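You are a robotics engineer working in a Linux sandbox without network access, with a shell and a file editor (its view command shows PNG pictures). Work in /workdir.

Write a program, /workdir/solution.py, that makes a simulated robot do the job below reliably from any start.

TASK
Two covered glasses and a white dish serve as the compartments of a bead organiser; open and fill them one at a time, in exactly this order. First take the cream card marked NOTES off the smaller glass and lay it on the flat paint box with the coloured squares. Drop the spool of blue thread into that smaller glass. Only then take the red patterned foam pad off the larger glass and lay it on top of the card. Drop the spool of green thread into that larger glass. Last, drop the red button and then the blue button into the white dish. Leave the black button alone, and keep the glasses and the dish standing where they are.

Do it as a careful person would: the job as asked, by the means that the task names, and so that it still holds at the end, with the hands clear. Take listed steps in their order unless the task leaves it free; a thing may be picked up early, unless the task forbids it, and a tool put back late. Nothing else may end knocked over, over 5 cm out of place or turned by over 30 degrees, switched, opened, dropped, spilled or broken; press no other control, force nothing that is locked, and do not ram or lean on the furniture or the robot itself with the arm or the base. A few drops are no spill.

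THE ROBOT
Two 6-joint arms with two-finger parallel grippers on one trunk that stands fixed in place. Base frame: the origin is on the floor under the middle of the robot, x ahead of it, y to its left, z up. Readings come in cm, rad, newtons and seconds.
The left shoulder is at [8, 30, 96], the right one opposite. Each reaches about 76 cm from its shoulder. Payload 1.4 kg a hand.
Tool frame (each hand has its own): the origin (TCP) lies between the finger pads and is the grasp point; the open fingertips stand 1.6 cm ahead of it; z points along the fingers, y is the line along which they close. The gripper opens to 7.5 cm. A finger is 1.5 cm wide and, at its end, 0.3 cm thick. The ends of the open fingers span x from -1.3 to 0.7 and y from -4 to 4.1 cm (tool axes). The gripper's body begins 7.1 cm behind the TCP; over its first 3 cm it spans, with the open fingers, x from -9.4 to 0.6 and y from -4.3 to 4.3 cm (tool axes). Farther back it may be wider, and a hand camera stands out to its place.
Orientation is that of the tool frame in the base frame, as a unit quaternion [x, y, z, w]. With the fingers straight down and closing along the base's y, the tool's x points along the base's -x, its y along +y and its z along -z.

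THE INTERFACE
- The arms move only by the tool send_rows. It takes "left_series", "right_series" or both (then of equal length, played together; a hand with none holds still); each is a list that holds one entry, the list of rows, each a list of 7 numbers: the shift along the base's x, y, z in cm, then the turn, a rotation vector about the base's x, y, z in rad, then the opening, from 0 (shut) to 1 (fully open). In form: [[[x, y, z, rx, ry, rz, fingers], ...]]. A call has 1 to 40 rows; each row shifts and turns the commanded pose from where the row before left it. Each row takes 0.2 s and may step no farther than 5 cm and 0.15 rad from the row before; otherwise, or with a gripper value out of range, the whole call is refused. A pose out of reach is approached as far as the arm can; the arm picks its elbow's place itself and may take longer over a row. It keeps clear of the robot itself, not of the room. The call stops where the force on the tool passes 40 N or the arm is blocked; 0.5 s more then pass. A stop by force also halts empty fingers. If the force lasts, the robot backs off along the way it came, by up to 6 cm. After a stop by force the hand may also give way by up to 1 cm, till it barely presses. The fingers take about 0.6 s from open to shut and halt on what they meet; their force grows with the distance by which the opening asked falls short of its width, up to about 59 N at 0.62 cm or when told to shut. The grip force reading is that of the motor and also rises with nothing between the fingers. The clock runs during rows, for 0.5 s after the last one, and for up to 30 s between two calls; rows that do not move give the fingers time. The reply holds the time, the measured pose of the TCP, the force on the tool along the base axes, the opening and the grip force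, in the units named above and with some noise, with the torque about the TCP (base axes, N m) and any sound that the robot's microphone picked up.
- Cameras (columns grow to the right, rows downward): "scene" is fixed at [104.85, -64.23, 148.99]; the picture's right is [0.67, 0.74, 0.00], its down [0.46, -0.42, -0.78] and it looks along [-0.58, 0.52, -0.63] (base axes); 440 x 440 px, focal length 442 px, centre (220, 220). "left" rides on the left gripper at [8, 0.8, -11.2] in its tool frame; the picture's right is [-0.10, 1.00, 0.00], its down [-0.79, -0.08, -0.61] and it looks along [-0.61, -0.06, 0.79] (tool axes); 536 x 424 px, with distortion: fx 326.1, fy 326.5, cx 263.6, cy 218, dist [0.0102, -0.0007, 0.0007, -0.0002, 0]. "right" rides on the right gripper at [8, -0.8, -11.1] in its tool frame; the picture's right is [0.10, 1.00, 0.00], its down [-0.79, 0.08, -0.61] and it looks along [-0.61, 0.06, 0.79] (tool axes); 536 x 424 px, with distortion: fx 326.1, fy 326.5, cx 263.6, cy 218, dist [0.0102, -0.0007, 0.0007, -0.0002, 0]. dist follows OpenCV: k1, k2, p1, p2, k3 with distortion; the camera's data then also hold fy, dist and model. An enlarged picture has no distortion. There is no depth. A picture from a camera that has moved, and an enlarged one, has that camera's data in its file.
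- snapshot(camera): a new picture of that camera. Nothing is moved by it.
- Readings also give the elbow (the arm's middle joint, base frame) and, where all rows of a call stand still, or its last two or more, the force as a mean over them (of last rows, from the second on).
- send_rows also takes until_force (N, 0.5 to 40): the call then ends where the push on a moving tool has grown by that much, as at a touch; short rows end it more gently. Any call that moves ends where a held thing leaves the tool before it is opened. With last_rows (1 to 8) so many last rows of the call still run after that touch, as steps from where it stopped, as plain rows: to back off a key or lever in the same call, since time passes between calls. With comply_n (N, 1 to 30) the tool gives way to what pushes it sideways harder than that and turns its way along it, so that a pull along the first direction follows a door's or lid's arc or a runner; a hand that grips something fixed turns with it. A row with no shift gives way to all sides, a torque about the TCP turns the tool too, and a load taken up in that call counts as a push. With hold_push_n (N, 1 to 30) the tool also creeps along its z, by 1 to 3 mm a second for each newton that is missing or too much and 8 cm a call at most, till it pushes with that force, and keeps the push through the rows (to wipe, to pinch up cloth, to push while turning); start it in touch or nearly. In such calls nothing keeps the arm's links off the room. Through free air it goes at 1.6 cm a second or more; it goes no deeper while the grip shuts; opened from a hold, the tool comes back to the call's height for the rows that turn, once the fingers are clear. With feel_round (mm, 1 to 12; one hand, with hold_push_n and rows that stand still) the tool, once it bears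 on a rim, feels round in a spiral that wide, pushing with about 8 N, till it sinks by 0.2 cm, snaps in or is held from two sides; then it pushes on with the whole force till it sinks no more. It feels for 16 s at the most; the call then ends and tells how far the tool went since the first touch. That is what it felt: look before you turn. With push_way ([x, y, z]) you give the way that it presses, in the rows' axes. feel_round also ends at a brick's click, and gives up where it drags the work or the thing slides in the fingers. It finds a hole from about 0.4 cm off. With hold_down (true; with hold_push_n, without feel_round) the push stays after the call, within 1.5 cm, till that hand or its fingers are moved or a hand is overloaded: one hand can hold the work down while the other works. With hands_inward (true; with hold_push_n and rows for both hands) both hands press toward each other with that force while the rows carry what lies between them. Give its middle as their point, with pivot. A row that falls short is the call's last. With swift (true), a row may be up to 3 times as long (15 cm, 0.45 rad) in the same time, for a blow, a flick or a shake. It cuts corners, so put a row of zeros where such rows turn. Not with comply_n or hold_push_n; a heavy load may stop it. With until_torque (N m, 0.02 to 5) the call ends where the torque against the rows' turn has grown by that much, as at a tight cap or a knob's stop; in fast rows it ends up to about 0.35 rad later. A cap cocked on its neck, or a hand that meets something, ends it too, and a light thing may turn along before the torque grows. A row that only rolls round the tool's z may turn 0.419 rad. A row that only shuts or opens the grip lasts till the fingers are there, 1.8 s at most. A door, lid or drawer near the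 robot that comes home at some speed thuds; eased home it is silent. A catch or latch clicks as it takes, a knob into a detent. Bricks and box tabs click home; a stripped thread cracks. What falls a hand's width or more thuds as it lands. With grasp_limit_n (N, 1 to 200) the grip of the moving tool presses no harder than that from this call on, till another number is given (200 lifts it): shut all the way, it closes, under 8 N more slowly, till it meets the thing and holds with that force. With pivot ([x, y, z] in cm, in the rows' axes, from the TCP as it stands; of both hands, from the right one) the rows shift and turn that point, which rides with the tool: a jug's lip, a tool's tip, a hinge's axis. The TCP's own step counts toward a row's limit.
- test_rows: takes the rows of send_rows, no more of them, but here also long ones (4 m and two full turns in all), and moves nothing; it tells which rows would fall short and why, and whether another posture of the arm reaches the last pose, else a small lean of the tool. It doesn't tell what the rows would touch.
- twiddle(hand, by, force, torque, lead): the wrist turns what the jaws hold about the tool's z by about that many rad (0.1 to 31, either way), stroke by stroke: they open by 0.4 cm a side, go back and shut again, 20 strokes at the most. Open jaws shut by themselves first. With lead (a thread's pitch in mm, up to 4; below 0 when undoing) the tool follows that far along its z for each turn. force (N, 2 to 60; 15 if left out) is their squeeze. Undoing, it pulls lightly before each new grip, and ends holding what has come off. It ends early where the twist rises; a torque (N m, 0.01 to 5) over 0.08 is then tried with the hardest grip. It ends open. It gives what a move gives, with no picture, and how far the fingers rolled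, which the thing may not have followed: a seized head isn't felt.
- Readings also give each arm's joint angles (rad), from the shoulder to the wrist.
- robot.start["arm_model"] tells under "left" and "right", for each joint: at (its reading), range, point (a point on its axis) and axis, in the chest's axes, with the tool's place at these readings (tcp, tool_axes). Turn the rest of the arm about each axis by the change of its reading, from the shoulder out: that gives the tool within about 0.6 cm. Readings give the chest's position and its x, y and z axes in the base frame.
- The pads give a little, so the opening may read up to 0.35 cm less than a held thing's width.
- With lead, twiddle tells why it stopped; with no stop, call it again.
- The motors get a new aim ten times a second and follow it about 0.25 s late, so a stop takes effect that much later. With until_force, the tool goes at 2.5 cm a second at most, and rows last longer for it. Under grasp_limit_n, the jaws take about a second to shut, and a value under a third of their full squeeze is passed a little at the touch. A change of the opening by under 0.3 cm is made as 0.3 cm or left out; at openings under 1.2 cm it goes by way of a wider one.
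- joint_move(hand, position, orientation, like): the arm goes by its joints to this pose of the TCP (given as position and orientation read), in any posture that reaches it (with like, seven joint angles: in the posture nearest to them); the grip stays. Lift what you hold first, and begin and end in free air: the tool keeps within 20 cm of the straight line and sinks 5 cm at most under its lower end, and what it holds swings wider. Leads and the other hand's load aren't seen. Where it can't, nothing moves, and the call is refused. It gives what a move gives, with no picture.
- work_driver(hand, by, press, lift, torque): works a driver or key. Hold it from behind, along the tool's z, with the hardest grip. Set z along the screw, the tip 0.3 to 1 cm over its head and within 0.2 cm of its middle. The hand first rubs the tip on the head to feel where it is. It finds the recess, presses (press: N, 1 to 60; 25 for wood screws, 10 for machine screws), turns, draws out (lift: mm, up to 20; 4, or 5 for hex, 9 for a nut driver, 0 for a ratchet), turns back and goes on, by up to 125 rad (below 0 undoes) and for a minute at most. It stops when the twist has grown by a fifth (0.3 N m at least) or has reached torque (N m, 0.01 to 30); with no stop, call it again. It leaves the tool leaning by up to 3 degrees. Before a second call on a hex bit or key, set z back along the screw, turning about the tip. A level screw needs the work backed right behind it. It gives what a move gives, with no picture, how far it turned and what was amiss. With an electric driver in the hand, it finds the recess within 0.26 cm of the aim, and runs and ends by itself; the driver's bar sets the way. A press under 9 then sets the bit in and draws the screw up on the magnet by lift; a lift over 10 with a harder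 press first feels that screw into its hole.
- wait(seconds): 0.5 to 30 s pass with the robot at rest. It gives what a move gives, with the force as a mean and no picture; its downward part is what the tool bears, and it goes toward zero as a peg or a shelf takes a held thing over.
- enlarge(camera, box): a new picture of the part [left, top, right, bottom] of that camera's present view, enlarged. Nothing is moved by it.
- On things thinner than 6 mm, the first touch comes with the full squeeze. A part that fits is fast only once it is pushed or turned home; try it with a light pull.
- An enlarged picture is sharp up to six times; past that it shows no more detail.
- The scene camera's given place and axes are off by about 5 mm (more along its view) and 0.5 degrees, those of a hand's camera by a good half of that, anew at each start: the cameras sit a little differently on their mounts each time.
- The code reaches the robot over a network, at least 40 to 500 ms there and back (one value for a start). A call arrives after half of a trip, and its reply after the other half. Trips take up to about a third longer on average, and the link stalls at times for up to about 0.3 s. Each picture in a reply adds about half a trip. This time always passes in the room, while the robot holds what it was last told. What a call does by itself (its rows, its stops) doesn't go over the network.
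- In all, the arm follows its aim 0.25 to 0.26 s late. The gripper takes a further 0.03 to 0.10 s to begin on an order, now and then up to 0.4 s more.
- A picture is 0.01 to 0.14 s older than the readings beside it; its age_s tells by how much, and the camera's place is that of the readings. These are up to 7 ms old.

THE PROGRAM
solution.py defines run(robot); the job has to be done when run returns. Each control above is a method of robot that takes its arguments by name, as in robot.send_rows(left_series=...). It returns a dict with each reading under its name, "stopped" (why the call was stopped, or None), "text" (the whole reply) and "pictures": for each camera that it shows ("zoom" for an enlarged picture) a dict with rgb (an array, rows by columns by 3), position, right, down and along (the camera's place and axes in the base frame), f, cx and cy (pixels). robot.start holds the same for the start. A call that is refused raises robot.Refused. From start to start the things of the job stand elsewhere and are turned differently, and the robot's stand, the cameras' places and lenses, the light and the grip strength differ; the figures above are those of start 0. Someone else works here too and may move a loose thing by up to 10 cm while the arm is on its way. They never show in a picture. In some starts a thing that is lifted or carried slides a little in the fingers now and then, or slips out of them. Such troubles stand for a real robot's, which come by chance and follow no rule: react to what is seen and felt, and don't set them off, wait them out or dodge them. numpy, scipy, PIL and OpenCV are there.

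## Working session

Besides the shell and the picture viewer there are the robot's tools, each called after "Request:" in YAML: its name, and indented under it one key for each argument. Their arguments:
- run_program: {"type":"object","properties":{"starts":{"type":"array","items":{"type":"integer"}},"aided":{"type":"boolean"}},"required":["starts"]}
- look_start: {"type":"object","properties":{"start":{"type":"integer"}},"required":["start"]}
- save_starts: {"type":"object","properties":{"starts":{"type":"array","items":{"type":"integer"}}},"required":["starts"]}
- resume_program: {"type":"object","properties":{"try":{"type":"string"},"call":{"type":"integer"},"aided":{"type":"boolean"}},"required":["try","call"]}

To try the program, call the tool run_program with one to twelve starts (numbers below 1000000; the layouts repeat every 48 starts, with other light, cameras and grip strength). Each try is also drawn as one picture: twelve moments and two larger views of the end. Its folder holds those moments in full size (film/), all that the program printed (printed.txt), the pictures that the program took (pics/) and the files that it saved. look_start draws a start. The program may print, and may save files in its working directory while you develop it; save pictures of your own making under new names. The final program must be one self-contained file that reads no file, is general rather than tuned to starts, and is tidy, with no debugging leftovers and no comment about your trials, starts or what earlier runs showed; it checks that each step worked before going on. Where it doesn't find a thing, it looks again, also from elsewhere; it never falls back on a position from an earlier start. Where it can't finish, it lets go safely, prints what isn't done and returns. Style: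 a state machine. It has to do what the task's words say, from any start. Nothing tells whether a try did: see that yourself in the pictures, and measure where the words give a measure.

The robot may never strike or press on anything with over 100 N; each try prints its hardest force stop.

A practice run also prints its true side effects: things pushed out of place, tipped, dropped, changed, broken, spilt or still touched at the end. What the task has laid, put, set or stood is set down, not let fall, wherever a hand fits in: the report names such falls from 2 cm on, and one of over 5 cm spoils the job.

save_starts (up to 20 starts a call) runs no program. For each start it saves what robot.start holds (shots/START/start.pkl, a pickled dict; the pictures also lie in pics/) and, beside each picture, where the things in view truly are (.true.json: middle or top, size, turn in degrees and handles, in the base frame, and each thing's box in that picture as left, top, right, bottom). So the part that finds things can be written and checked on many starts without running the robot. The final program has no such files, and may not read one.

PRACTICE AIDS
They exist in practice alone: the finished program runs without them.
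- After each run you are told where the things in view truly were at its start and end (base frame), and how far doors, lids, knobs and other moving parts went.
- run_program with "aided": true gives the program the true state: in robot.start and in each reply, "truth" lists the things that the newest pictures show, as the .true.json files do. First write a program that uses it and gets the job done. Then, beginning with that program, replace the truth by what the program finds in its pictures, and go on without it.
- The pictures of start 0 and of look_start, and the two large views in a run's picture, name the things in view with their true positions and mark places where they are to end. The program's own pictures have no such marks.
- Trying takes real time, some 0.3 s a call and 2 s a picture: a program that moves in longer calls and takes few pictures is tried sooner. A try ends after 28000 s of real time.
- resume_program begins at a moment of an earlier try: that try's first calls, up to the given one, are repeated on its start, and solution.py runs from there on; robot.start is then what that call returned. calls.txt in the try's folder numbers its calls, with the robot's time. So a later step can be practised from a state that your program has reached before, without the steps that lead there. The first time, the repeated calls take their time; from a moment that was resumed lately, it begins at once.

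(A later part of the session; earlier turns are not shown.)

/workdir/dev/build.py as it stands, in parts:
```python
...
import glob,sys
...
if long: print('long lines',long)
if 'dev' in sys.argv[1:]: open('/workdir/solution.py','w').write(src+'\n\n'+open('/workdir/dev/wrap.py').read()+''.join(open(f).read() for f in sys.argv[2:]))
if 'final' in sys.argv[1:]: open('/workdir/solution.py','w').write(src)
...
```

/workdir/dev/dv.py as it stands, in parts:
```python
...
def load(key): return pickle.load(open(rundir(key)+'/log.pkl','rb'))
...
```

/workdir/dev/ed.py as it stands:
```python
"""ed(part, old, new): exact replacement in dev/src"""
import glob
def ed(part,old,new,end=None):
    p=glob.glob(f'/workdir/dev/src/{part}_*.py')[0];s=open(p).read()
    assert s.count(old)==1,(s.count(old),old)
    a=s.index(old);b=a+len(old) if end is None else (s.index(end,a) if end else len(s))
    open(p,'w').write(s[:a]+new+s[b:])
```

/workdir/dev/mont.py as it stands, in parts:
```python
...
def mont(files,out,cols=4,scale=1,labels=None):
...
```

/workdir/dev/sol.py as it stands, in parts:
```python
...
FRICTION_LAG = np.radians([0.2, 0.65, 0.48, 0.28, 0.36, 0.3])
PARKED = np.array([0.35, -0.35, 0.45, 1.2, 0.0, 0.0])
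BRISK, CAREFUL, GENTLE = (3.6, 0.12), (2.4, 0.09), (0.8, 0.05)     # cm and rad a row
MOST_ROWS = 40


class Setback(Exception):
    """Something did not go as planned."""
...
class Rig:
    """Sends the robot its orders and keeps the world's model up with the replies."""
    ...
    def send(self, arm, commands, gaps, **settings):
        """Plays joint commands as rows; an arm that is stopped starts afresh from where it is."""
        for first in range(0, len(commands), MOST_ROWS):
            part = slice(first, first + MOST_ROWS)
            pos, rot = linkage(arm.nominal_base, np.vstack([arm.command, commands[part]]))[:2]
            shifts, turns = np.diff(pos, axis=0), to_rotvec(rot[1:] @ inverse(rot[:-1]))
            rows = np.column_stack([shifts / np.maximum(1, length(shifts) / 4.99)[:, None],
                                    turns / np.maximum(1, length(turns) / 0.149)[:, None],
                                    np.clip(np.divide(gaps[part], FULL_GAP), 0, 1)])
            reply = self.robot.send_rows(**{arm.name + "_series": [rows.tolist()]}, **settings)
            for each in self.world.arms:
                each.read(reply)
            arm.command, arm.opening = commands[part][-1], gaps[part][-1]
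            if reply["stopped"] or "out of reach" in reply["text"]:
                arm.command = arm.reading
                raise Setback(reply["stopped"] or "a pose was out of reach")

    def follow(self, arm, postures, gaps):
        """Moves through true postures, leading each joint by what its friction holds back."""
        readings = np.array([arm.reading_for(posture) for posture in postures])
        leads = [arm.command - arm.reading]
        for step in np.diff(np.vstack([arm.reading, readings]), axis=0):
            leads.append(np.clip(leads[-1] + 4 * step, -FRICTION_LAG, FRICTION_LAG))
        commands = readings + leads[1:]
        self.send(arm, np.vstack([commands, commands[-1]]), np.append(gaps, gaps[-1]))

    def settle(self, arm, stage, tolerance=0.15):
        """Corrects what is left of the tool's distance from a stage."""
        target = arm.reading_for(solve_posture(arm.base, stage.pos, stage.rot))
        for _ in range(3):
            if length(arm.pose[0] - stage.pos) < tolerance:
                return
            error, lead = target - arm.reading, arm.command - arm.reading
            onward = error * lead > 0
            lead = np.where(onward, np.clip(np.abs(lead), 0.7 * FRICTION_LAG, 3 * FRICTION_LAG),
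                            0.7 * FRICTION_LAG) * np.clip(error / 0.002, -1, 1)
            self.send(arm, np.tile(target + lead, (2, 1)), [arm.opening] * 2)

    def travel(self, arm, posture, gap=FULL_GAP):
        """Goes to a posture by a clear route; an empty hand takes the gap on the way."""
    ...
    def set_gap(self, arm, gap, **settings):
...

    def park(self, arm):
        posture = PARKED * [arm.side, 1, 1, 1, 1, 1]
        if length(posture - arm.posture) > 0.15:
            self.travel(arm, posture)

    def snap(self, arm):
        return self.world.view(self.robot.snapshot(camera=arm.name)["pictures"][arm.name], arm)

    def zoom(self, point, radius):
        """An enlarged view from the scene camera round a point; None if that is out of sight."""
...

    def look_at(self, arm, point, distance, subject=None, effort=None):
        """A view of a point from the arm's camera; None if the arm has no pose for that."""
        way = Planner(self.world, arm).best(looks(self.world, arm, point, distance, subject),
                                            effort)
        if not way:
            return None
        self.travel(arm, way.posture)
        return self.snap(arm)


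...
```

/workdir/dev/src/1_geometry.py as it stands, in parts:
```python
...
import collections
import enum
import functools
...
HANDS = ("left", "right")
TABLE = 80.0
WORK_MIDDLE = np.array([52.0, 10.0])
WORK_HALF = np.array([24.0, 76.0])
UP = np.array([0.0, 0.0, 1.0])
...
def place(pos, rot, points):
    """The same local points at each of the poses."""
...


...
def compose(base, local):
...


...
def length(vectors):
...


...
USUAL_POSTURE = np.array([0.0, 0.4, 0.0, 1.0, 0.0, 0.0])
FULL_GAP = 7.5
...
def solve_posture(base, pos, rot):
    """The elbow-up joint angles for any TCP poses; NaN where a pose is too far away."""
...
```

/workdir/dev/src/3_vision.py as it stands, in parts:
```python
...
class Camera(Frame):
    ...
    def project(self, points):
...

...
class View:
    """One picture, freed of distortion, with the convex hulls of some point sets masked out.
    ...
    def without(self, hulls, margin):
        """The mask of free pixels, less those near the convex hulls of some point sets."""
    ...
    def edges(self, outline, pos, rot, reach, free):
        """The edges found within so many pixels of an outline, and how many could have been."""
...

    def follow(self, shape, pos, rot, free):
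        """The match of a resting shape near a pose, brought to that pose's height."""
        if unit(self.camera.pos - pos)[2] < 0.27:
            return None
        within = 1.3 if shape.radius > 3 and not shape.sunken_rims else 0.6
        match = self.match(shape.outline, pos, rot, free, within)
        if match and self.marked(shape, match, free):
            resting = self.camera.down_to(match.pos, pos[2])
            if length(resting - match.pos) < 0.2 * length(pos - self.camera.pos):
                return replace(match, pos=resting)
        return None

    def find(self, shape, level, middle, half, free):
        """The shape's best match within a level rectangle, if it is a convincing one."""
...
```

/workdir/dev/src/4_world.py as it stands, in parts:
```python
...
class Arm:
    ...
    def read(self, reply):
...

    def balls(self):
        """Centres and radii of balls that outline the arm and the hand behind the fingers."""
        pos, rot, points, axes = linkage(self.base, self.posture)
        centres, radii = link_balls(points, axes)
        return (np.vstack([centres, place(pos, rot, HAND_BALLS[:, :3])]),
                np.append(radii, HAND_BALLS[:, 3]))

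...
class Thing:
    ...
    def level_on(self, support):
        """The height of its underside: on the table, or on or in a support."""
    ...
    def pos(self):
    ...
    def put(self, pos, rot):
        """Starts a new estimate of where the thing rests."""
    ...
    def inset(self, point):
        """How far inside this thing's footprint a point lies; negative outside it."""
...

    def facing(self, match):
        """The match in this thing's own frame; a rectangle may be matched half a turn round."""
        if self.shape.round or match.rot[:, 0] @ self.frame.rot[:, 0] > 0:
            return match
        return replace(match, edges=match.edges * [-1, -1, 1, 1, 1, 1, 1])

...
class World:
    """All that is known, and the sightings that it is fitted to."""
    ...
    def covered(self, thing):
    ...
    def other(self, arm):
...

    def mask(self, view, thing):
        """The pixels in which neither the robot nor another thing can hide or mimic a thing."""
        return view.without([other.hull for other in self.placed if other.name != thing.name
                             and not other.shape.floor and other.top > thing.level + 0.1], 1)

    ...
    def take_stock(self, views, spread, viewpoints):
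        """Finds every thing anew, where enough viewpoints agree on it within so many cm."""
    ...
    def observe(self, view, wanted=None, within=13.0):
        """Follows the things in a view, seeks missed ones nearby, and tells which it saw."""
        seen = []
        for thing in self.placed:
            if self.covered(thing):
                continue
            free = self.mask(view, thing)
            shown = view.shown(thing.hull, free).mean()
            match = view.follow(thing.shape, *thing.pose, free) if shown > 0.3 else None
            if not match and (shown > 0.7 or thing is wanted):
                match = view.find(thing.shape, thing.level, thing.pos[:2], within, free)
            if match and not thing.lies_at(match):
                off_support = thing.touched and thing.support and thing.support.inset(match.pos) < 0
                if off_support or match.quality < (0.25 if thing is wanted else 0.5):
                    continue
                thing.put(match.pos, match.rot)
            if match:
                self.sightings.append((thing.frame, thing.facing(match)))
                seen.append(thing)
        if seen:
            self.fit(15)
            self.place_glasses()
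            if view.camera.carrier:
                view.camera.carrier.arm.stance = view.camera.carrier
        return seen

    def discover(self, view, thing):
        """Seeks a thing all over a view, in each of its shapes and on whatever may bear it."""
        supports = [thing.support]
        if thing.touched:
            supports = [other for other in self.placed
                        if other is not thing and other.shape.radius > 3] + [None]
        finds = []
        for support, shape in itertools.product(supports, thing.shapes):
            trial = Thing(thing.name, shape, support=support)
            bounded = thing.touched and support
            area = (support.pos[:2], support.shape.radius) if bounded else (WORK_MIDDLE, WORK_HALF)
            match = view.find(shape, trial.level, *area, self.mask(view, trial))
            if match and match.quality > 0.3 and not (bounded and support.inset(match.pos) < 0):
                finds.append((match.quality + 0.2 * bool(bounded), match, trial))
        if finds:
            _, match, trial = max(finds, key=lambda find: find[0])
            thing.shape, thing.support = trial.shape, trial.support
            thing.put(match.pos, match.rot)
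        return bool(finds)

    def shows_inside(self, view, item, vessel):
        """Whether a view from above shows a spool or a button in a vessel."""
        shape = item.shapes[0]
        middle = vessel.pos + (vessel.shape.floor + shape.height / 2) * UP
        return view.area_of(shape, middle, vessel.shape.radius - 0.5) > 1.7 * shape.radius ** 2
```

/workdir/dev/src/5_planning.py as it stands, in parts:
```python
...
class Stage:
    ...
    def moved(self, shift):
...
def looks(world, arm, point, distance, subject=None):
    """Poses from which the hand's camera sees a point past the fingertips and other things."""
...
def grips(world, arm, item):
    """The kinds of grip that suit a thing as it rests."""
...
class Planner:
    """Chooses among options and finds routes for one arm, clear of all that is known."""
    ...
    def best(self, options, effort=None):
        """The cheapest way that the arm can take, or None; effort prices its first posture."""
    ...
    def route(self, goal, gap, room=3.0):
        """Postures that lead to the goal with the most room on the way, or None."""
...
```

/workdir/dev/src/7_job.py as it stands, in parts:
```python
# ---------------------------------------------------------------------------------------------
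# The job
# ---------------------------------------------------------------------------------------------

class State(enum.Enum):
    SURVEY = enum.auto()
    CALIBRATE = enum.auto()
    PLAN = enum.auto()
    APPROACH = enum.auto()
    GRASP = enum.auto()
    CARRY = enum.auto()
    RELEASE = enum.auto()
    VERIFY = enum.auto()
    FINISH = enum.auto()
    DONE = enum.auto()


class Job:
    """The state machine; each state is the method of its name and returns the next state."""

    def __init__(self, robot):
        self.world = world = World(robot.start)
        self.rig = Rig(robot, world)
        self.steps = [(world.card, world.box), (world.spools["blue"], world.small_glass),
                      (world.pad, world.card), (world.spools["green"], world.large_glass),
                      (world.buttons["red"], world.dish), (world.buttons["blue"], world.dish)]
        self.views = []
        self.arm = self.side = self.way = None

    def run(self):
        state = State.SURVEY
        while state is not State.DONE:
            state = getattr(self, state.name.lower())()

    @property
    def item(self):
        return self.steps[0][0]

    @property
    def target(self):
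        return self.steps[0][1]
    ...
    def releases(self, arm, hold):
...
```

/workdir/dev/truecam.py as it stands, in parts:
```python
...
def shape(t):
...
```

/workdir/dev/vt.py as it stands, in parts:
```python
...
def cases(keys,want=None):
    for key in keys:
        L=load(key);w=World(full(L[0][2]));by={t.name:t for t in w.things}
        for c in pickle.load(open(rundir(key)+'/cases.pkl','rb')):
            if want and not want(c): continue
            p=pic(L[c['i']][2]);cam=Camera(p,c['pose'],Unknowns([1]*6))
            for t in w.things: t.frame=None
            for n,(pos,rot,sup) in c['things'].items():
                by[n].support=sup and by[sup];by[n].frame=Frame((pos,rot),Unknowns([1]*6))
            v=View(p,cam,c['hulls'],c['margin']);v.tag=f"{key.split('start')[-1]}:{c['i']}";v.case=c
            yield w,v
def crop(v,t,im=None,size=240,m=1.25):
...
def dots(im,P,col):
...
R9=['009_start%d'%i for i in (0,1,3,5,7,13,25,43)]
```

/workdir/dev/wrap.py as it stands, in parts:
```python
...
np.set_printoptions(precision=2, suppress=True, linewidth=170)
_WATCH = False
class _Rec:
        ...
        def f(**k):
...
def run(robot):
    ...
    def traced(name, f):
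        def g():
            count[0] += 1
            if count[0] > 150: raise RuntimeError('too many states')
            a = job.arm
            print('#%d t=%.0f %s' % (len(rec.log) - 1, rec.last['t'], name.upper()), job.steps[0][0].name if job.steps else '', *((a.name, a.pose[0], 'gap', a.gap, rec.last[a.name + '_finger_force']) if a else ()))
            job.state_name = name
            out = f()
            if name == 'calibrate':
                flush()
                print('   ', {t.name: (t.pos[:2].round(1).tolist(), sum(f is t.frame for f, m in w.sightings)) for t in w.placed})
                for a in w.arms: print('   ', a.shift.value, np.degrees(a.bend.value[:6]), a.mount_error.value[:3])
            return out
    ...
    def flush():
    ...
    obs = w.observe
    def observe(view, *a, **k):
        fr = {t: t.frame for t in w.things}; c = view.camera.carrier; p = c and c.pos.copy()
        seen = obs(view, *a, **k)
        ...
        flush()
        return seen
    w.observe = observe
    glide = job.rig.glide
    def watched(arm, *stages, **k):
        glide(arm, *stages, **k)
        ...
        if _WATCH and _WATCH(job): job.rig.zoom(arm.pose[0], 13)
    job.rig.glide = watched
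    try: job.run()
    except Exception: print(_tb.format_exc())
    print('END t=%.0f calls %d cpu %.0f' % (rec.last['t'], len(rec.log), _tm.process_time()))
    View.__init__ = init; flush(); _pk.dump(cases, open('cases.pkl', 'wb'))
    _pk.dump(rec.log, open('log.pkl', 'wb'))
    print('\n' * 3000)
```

```bash
cd /workdir/dev && python - <<'EOF'
from ed import ed
ed(4,'    def mask(self','''    def mask(self, view, thing, level=None):
        """The pixels in which neither the robot nor another thing can hide or mimic a thing."""
        others = [other for other in self.placed if other is not thing and not other.shape.floor]
        return view.without([other.hull for other in others
                             if other.top > (level or thing.level) + 0.1], 1)

''','    def fit')
ed(4,'    def discover','''    def discover(self, view, thing):
        """Seeks a thing all over a view, in each of its shapes and on whatever may bear it."""
        places = [(None if thing.touched else thing.support, WORK_MIDDLE, WORK_HALF)]
        places += [(other, other.pos[:2], other.shape.radius) for other in self.placed
                   if thing.touched and other is not thing and other.shape.radius > 3]
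        finds = []
        for (support, *area), shape in itertools.product(places, thing.shapes):
            level = thing.level_on(support)
            match = view.find(shape, level, *area, self.mask(view, thing, level))
            if match and match.quality > 0.3 and thing.could_rest(match.pos, support):
                finds.append((match.quality + 0.2 * bool(support), shape, support, match))
        if finds:
            _, thing.shape, thing.support, match = max(finds, key=lambda find: find[0])
            thing.put(match.pos, match.rot)
        return bool(finds)

''','    def shows_inside')
ed(4,'''                off_support =''','''                if (match.quality < (0.25 if thing is wanted else 0.5)
                        or not thing.could_rest(match.pos, thing.support)):
''','''                    continue
                thing.put''')
ed(4,'''    def facing''','''    def could_rest(self, point, support):
        """Whether it could rest there; an untouched cover is taken to move with its glass."""
        return not (self.touched and support) or support.inset(point) > 0

    def facing''')
ed(4,'''    def balls(self)''','''    def take(self, thing, hold):
        """Notes that the hand holds a thing, with that pose in the tool frame."""
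        self.load, self.hold = thing, hold
        thing.frame = thing.support = None

    def let_go(self):
        """Notes that the load has left the hand, and gives the pose that it had."""
        pose = compose(self.pose, self.hold)
        self.load.last_place = np.append(pose[0][:2], TABLE)
        self.load = self.hold = None
        return pose

    def balls(self)''')
ed(1,'import enum','import contextlib\nimport enum')
# control
ed(6,'MOST_ROWS = 40\n','MOST_ROWS = 40\nGRIP_FORCE = 25\nEMPTY_GAP = 0.06\n')
ed(6,'''            reply = self.robot.send_rows''','''            try:
                reply = self.robot.send_rows(**{arm.name + "_series": [rows.tolist()]}, **settings)
            except self.robot.Refused as refusal:
                raise Setback(refusal) from refusal
            for each in self.world.arms:
                each.read(reply)
            short = reply["stopped"] or "out of reach" in reply["text"]
            arm.command, arm.opening = arm.reading if short else commands[part][-1], gaps[part][-1]
            if arm.load and arm.gap < EMPTY_GAP:
                arm.let_go()
                raise Setback("the load slipped out of the fingers")
            if short:
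                raise Setback(reply["stopped"] or "a pose was out of reach")

''','    def follow')
ed(6,'tolerance=0.15','tolerance=0.22')
ed(6,'    def look_at','''    def look_at(self, arm, point, distance, subject=None, unlike=()):
        """A view of a point from an arm's camera, in a posture unlike some others, or None."""
        def effort(postures):
            novelty = length(postures[:, None] - unlike).min(1) if len(unlike) else 0
            return length(postures - arm.posture) - 4 * novelty

        self.park(self.world.other(arm))
        planner = Planner(self.world, arm)
        way = planner.best(looks(self.world, arm, point, distance, subject), effort)
        if not way or planner.route(way.posture, way.stages[0].gap) is None:
            return None
        self.travel(arm, way.posture)
        return self.snap(arm)

    def close_ups(self, point, distance, subject, count):
        """Up to so many different views of a point, from the working hand if it can give them."""
        arms = sorted(self.world.arms, key=lambda arm: (self.parked(arm), length(arm.base - point)))
        for arm in [arm for arm in arms if arm.load] or arms:
            visited = []
            while len(visited) < count and (
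                    view := self.look_at(arm, point, distance, subject, visited)):
                visited.append(arm.posture)
                yield view
            if visited:
                return

    def sweep(self):
        """Views of the whole table, from the scene camera and then from each hand."""
        for arm in self.world.arms:
            self.park(arm)
        middle = np.append(WORK_MIDDLE, TABLE)
        zooms = (self.zoom(middle + [0, y, 3], 26) for y in range(-50, 51, 25))
        snaps = (self.look_at(arm, middle + [x, arm.side * y, 0], 40)
                 for arm in self.world.arms for x, y in ((-4, 40), (4, 15)))
        return filter(None, itertools.chain(zooms, snaps))
''','')
ed(6,'    def park(','''    def parked(self, arm):
        return length(PARKED[arm.name] - arm.posture) < 0.15

    def park(self, arm):
        if not self.parked(arm):
            self.travel(arm, PARKED[arm.name])

    def lift_forearm(self, arm):
        """Raises a hand nearly straight up from the pose that it starts in."""
        shares = np.linspace(0.06, 0.35, 6)[:, None]
        self.follow(arm, arm.posture + shares * [0, 0, -1, 0.5, 0, 0], [FULL_GAP] * len(shares))

''','    def snap')
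ed(6,'PARKED = np.array([0.35, -0.35, 0.45, 1.2, 0.0, 0.0])','''PARKED = {hand: np.array([outward, -0.35, 0.45, 1.2, 0.0, 0.0])
          for hand, outward in zip(HANDS, (0.35, -0.35))}''')
open('src/7_job.py','w').write('''# ---------------------------------------------------------------------------------------------
# The job
# ---------------------------------------------------------------------------------------------

PATIENCE = 60       # states that one step may pass through before it is given up


class State(enum.Enum):
    START = enum.auto()
    SURVEY = enum.auto()
    LOCATE = enum.auto()
    PLAN = enum.auto()
    APPROACH = enum.auto()
    GRASP = enum.auto()
    CARRY = enum.auto()
    RELEASE = enum.auto()
    VERIFY = enum.auto()
    RECOVER = enum.auto()
    REVIEW = enum.auto()
    FINISH = enum.auto()
    DONE = enum.auto()


class Job:
    """The state machine; each state is the method of its name and returns the next state."""

    def __init__(self, robot):
        self.world = world = World(robot.start)
        self.rig = Rig(robot, world)
        self.task = [(world.card, world.box), (world.spools["blue"], world.small_glass),
                     (world.pad, world.card), (world.spools["green"], world.large_glass),
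                     (world.buttons["red"], world.dish), (world.buttons["blue"], world.dish)]
        self.steps = list(self.task)
        self.patience = PATIENCE
        self.reviewed = False
        self.arm = world.arms[0]
        self.kind = self.grip = self.destination = self.delivery = None
        self.way_out = []           # the stages that lead the hand out of a tight place
        self.doubted = None         # a thing that was not seen where it was expected
        self.confirmed = None       # a doubted thing that a closer look has found

    @property
    def item(self):
        return self.steps[0][0]

    @property
    def target(self):
        return self.steps[0][1]

    def run(self):
        state = State.START
        while state is not State.DONE:
            self.patience -= 1
            if self.patience < 0:
                state = State.FINISH
            try:
                state = getattr(self, state.name.lower())()
            except Setback as setback:
                print(f"Setback in {state.name}: {setback}")
                state = State.RECOVER

    # States

    def start(self):
        """Takes the hands up and away from the table."""
        for arm in self.world.arms:
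            self.rig.lift_forearm(arm)
        return State.SURVEY

    def survey(self):
        """Finds the things, then views them in varied postures to fit the robot's errors."""
        world = self.world
        views = list(self.rig.sweep())
        world.take_stock(views, 7.0, 1)
        subjects = ([world.pad, world.dish, world.box, world.spools["green"], world.buttons["red"]],
                    [world.card, world.box, world.spools["blue"], world.card, world.buttons["blue"]])
        for arm, things in zip(world.arms[::-1], subjects):
            visited = [USUAL_POSTURE]
            for thing in things:
                if thing.frame and (view := self.rig.look_at(arm, thing.pos, 30, thing, visited)):
                    views.append(view)
                    visited.append(arm.posture)
        world.take_stock(views, 5.0, 1)
        world.take_stock(views, 1.5, 2)
        world.calibrated = True
        return State.LOCATE

    def locate(self):
        """Seeks whatever the step needs, or must keep clear of, that is missing or in doubt."""
        for thing in (self.world.card, self.world.pad, self.item, self.target):
            if not thing.frame or thing is self.doubted:
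                self.seek(thing)
        return State.VERIFY if self.item.support is self.target else State.PLAN

    def plan(self):
        """Chooses the arm and the grip; a thing that no arm can deliver is first set down anew."""
        world, item, choices = self.world, self.item, []
        for arm in world.arms:
            self.rig.park(arm)
        for destination in [self.target] + ([] if item.shape.flat else [None]):
            for arm in world.arms:
                planner = Planner(world, arm)
                for kind, grip in enumerate(map(planner.best, grips(world, arm, item))):
                    way = grip and planner.best(releases(world, arm, item, grip.hold, destination))
                    if way:
                        choices.append((grip.cost + way.cost, arm, kind, grip, destination))
            if choices:
                _, self.arm, self.kind, self.grip, self.destination = min(
                    choices, key=lambda choice: choice[0])
                return State.APPROACH
        self.doubted = item
        raise Setback(f"neither hand has a way to move the {item.name}")

    def approach(self):
        """Brings the hand near the item, looks at it, and fits the grip to what it sees."""
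        arm, frame = self.arm, self.item.frame
        self.rig.travel(arm, self.grip.posture, self.grip.stages[0].gap)
        self.expect(self.item)
        self.grip = Planner(self.world, arm).best(grips(self.world, arm, self.item)[self.kind])
        if not self.grip or length(self.item.pos - frame.pos) > 1.5:
            return State.PLAN
        return State.GRASP if length(self.grip.posture - arm.posture) < 0.4 else State.APPROACH

    def grasp(self):
        """Closes in with a last look, shuts the fingers, checks their gap and lifts the item."""
        arm, rig, item = self.arm, self.rig, self.item
        clear, before, *stages = self.grip.stages
        self.way_out, planned = [clear], item.pos
        rig.glide(arm, clear, before)
        if not item.shape.flat:
            self.expect(item)
            if length(item.pos - planned) > 0.6:
                raise Setback(f"the {item.name} has moved")
        before, around, closing, lifted = (stage.moved(item.pos - planned)
                                           for stage in (before, *stages))
        rig.settle(arm, before)
        self.way_out, self.doubted, self.confirmed, item.touched = [before, clear], item, None, True
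        rig.glide(arm, around)
        if item.shape.flat:
            rig.settle(arm, around)
        rig.glide(arm, closing)
        rig.set_gap(arm, 0.0, grasp_limit_n=GRIP_FORCE)
        if arm.gap < EMPTY_GAP or abs(arm.gap - item.shape.width) > 0.65:
            raise Setback(f"the fingers missed the {item.name}")
        arm.take(item, self.grip.hold)
        self.way_out, self.doubted = [replace(clear, gap=0.0)], None
        rig.glide(arm, lifted)
        self.way_out = []
        return State.CARRY

    def carry(self):
        """Brings the load over its destination, looks at that, and fits the release to it."""
        arm = self.arm
        if self.doubted:
            self.seek(self.doubted)
        self.rig.travel(arm, self.plan_delivery().posture)
        if self.destination:
            self.expect(self.destination)
        self.delivery = self.plan_delivery()
        return State.RELEASE if length(self.delivery.posture - arm.posture) < 0.4 else State.CARRY

    def release(self):
        """Lowers the load, opens the fingers and takes them away."""
        arm, rig = self.arm, self.rig
        above, lowest, opened, *away = self.delivery.stages
        self.way_out = [above]
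        rig.glide(arm, above)
        rig.glide(arm, lowest)
        rig.settle(arm, lowest)
        pose, self.way_out = arm.let_go(), away
        if self.item.shape.flat:
            self.item.support = self.destination
            self.item.put(*pose)
        rig.set_gap(arm, opened.gap)
        self.withdraw()
        return State.VERIFY if self.destination else State.LOCATE

    def verify(self):
        """Goes on to the next step only once the item is seen where it belongs."""
        if not self.in_place(self.item, self.target):
            self.doubted = self.item
            return State.LOCATE
        self.steps.pop(0)
        self.patience, self.doubted, self.confirmed = PATIENCE, None, None
        if self.steps:
            return State.LOCATE
        return State.FINISH if self.reviewed else State.REVIEW

    def recover(self):
        """Frees the hand after a setback and takes the step up again where it stands."""
        arm = self.arm
        if arm.load or self.way_out:
            self.rig.set_gap(arm, 0.0 if arm.load else self.way_out[0].gap)
        self.withdraw()
        if not self.world.calibrated:
            return State.SURVEY
        if arm.load:
            return State.CARRY
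        if not self.steps:
            return State.REVIEW
        fell_in = (self.item.touched and not self.item.frame and self.target.shape.floor
                   and self.target.inset(self.item.last_place) > -5)
        return State.VERIFY if fell_in else State.LOCATE

    def review(self):
        """Checks that all that is in sight still holds, and takes up again what does not."""
        self.steps = [(item, target) for item, target in self.task
                      if not self.world.covered(item) and not self.in_place(item, target)]
        self.reviewed, self.doubted = True, self.item if self.steps else None
        return State.LOCATE if self.steps else State.FINISH

    def finish(self):
        """Puts a load back where it was taken, clears the hands and reports what is left."""
        arm, rig = self.arm, self.rig
        with contextlib.suppress(Setback):
            self.withdraw()
            if arm.load:
                clear, before, around, closing, lifted = self.grip.stages
                rig.travel(arm, solve_posture(arm.base, lifted.pos, lifted.rot))
                rig.glide(arm, closing)
                arm.let_go()
                rig.set_gap(arm, closing.gap)
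                rig.glide(arm, around, before, clear)
        for each in self.world.arms:
            with contextlib.suppress(Setback):
                rig.park(each)
        for item, target in self.steps:
            print(f"Not done: the {item.name} to the {target.name}")
        return State.DONE

    # What the states share

    def expect(self, thing):
        """Looks through the working hand's camera, and doubts a thing that it does not show."""
        seen = self.world.observe(self.rig.snap(self.arm), thing)
        if thing not in seen and thing is not self.confirmed:
            self.doubted = thing
            raise Setback(f"the {thing.name} is not seen where it was")

    def seek(self, thing):
        """Looks for a thing where it was last known, and then all over the table."""
        world, rig = self.world, self.rig

        def views():
            if thing.last_place is not None:
                yield from rig.close_ups(thing.last_place, 36, thing, 3)
            yield from rig.sweep()

        for view in views():
            if thing in world.observe(view, thing):
                self.doubted, self.confirmed = None, thing
                return
            if world.discover(view, thing) and thing in world.observe(view, thing):
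                self.doubted = self.confirmed = None
                return
        self.patience -= PATIENCE // 3
        raise Setback(f"the {thing.name} cannot be found")

    def plan_delivery(self):
        """The best way to let go of the load; what cannot be delivered is set down instead."""
        arm = self.arm
        way = Planner(self.world, arm).best(
            releases(self.world, arm, arm.load, arm.hold, self.destination))
        if not way:
            self.destination = self.target if arm.load.shape.flat else None
            raise Setback(f"the hand has no way to put the {arm.load.name} down there")
        return way

    def withdraw(self):
        while self.way_out:
            self.rig.glide(self.arm, self.way_out.pop(0))

    def in_place(self, item, target):
        """Whether a look from above shows the item on or in its target."""
        middle = target.pos + target.shape.height / 2 * UP
        for view in self.rig.close_ups(middle, 27, target, 2):
            if item.shape.flat:
                if item in self.world.observe(view, item):
                    return item.support is target and target.inset(item.pos) > 0
            else:
                self.world.observe(view, target)
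                if self.world.shows_inside(view, item, target):
                    item.frame = item.support = None
                    return True
        return False


def run(robot):
    Job(robot).run()
''')
EOF
python - <<'EOF'
s=open('/workdir/dev/wrap.py').read()
s=s.replace("if name == 'calibrate':","if name == 'survey':").replace("count[0] > 150","count[0] > 400")
s=s.replace("    glide = job.rig.glide\n","""    area = View.area_of
    def area_of(v, *a):
        x = area(v, *a); print('   area %.1f' % x); return x
    View.area_of = area_of
    disc = w.discover
    def discover(view, t):
        r = disc(view, t); print('   #%d DISCOVER' % (len(rec.log) - 1), t.name, r and (t.pos, type(t.shape).__name__, t.support and t.support.name)); return r
    w.discover = discover
    glide = job.rig.glide
""").replace("View.__init__ = init; flush()","View.__init__ = init; View.area_of = area; flush()").replace("    try: job.run()","    for f in _HOOKS: f(job, rec)\n    try: job.run()").replace("_WATCH = False","_WATCH = False; _HOOKS = []")
open('/workdir/dev/wrap.py','w').write(s)
s=open('/workdir/dev/vt.py').read().replace("c['margin']);v.tag","c['margin'],.5);v.tag");open('/workdir/dev/vt.py','w').write(s)
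EOF
python build.py dev; python --version
cat > t12.py <<'EOF'
from vt import *
ims=[];lab=[]
for w,v in cases(R9,lambda c:c['state']=='verify' and ('spool' in c['step'][0] or 'button' in c['step'][0])):
    by={t.name:t for t in w.things};it,tg=(by[n] for n in v.case['step']);sh=it.shapes[0];it.frame=None;it.touched=True
    t0=time.time();r=w.discover(v,it)
    print(v.tag,it.name,'%.1f'%v.area_of(sh,tg.pos+(tg.shape.floor+sh.height/2)*UP,tg.shape.radius-.5),r and (it.pos-tg.pos,type(it.shape).__name__,it.support and it.support.name),'%.1fs'%(time.time()-t0))
    if r and not it.shape.round:
        m=v.follow(it.shape,*it.pose,v.free);im,f=crop(v,it,size=400);dots(im,f(m.edges[:,5:]),(0,255,0));dots(im,f(v.camera.project(place(m.pos,m.rot,m.edges[:,:3]))),(255,0,0));ims.append(im);lab.append(v.tag+str(m.quality))
if ims: mont(ims,'/workdir/pics/a.png',2,1,lab)
EOF
ulimit -v 3000000; timeout 500 python t12.py
```

```text
long lines [1550]
1763 lines
Python 3.13.15
0:82 blue spool 10.6 (array([0.35, 0.09, 1.15]), 'LyingSpool', 'smaller glass') 0.1s
0:126 green spool 8.8 (array([0.9 , 0.2 , 1.15]), 'Shape', 'larger glass') 0.0s
0:146 red button 3.5 (array([-0.31, -1.28,  0.8 ]), 'Shape', 'white dish') 0.0s
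0:167 blue button 3.7 (array([0.32, 1.12, 0.79]), 'Shape', 'white dish') 0.0s
1:80 blue spool 7.5 (array([-0.05, -0.03,  1.15]), 'Shape', 'smaller glass') 0.1s
1:119 green spool 8.2 (array([ 1.42, -0.65,  1.15]), 'Shape', 'larger glass') 0.0s
1:137 red button 0.0 False 0.0s
1:155 blue button 3.7 (array([0.01, 1.04, 0.77]), 'Shape', 'white dish') 0.0s
3:79 blue spool 8.7 (array([0.41, 0.04, 1.15]), 'Shape', 'smaller glass') 0.0s
3:120 green spool 9.8 (array([-0.18,  0.81,  1.15]), 'Shape', 'larger glass') 0.0s
3:138 red button 3.4 (array([ 0.09, -0.98,  0.78]), 'Shape', 'white dish') 0.0s
3:161 blue button 3.7 (array([0.13, 1.12, 0.78]), 'Shape', 'white dish') 0.0s
5:83 blue spool 8.5 (array([ 0.2 , -0.09,  1.15]), 'Shape', 'smaller glass') 0.0s
5:121 green spool 7.5 (array([0.48, 0.46, 1.15]), 'Shape', 'larger glass') 0.0s
5:141 red button 3.4 (array([-0.16, -1.17,  0.74]), 'Shape', 'white dish') 0.0s
7:83 blue spool 11.2 (array([0.39, 0.17, 1.15]), 'Shape', 'smaller glass') 0.0s
7:122 green spool 9.1 (array([0.3 , 0.12, 1.15]), 'Shape', 'larger glass') 0.1s
7:146 red button 3.5 (array([ 0.43, -1.34,  0.76]), 'Shape', 'white dish') 0.0s
7:166 blue button 3.9 (array([0.36, 0.85, 0.76]), 'Shape', 'white dish') 0.0s
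13:87 blue spool 0.1 (array([4.29, 2.52, 0.  ]), 'Shape', None) 0.0s
13:129 green spool 7.2 (array([-0.53,  0.68,  1.15]), 'Shape', 'larger glass') 0.0s
13:149 red button 3.3 (array([ 0.26, -1.41,  0.76]), 'Shape', 'white dish') 0.0s
13:172 blue button 3.8 (array([-0.33,  0.67,  0.75]), 'Shape', 'white dish') 0.0s
25:81 blue spool 7.5 (array([ 0.39, -0.62,  1.15]), 'Shape', 'smaller glass') 0.1s
43:84 blue spool 9.6 (array([-0.4 , -0.08,  1.15]), 'Shape', 'smaller glass') 0.0s
43:173 green spool 0.8 False 0.0s
43:196 red button 3.4 (array([ 0.11, -1.29,  0.74]), 'Shape', 'white dish') 0.0s
43:216 blue button 3.8 (array([0.26, 1.45, 0.74]), 'Shape', 'white dish') 0.0s
```

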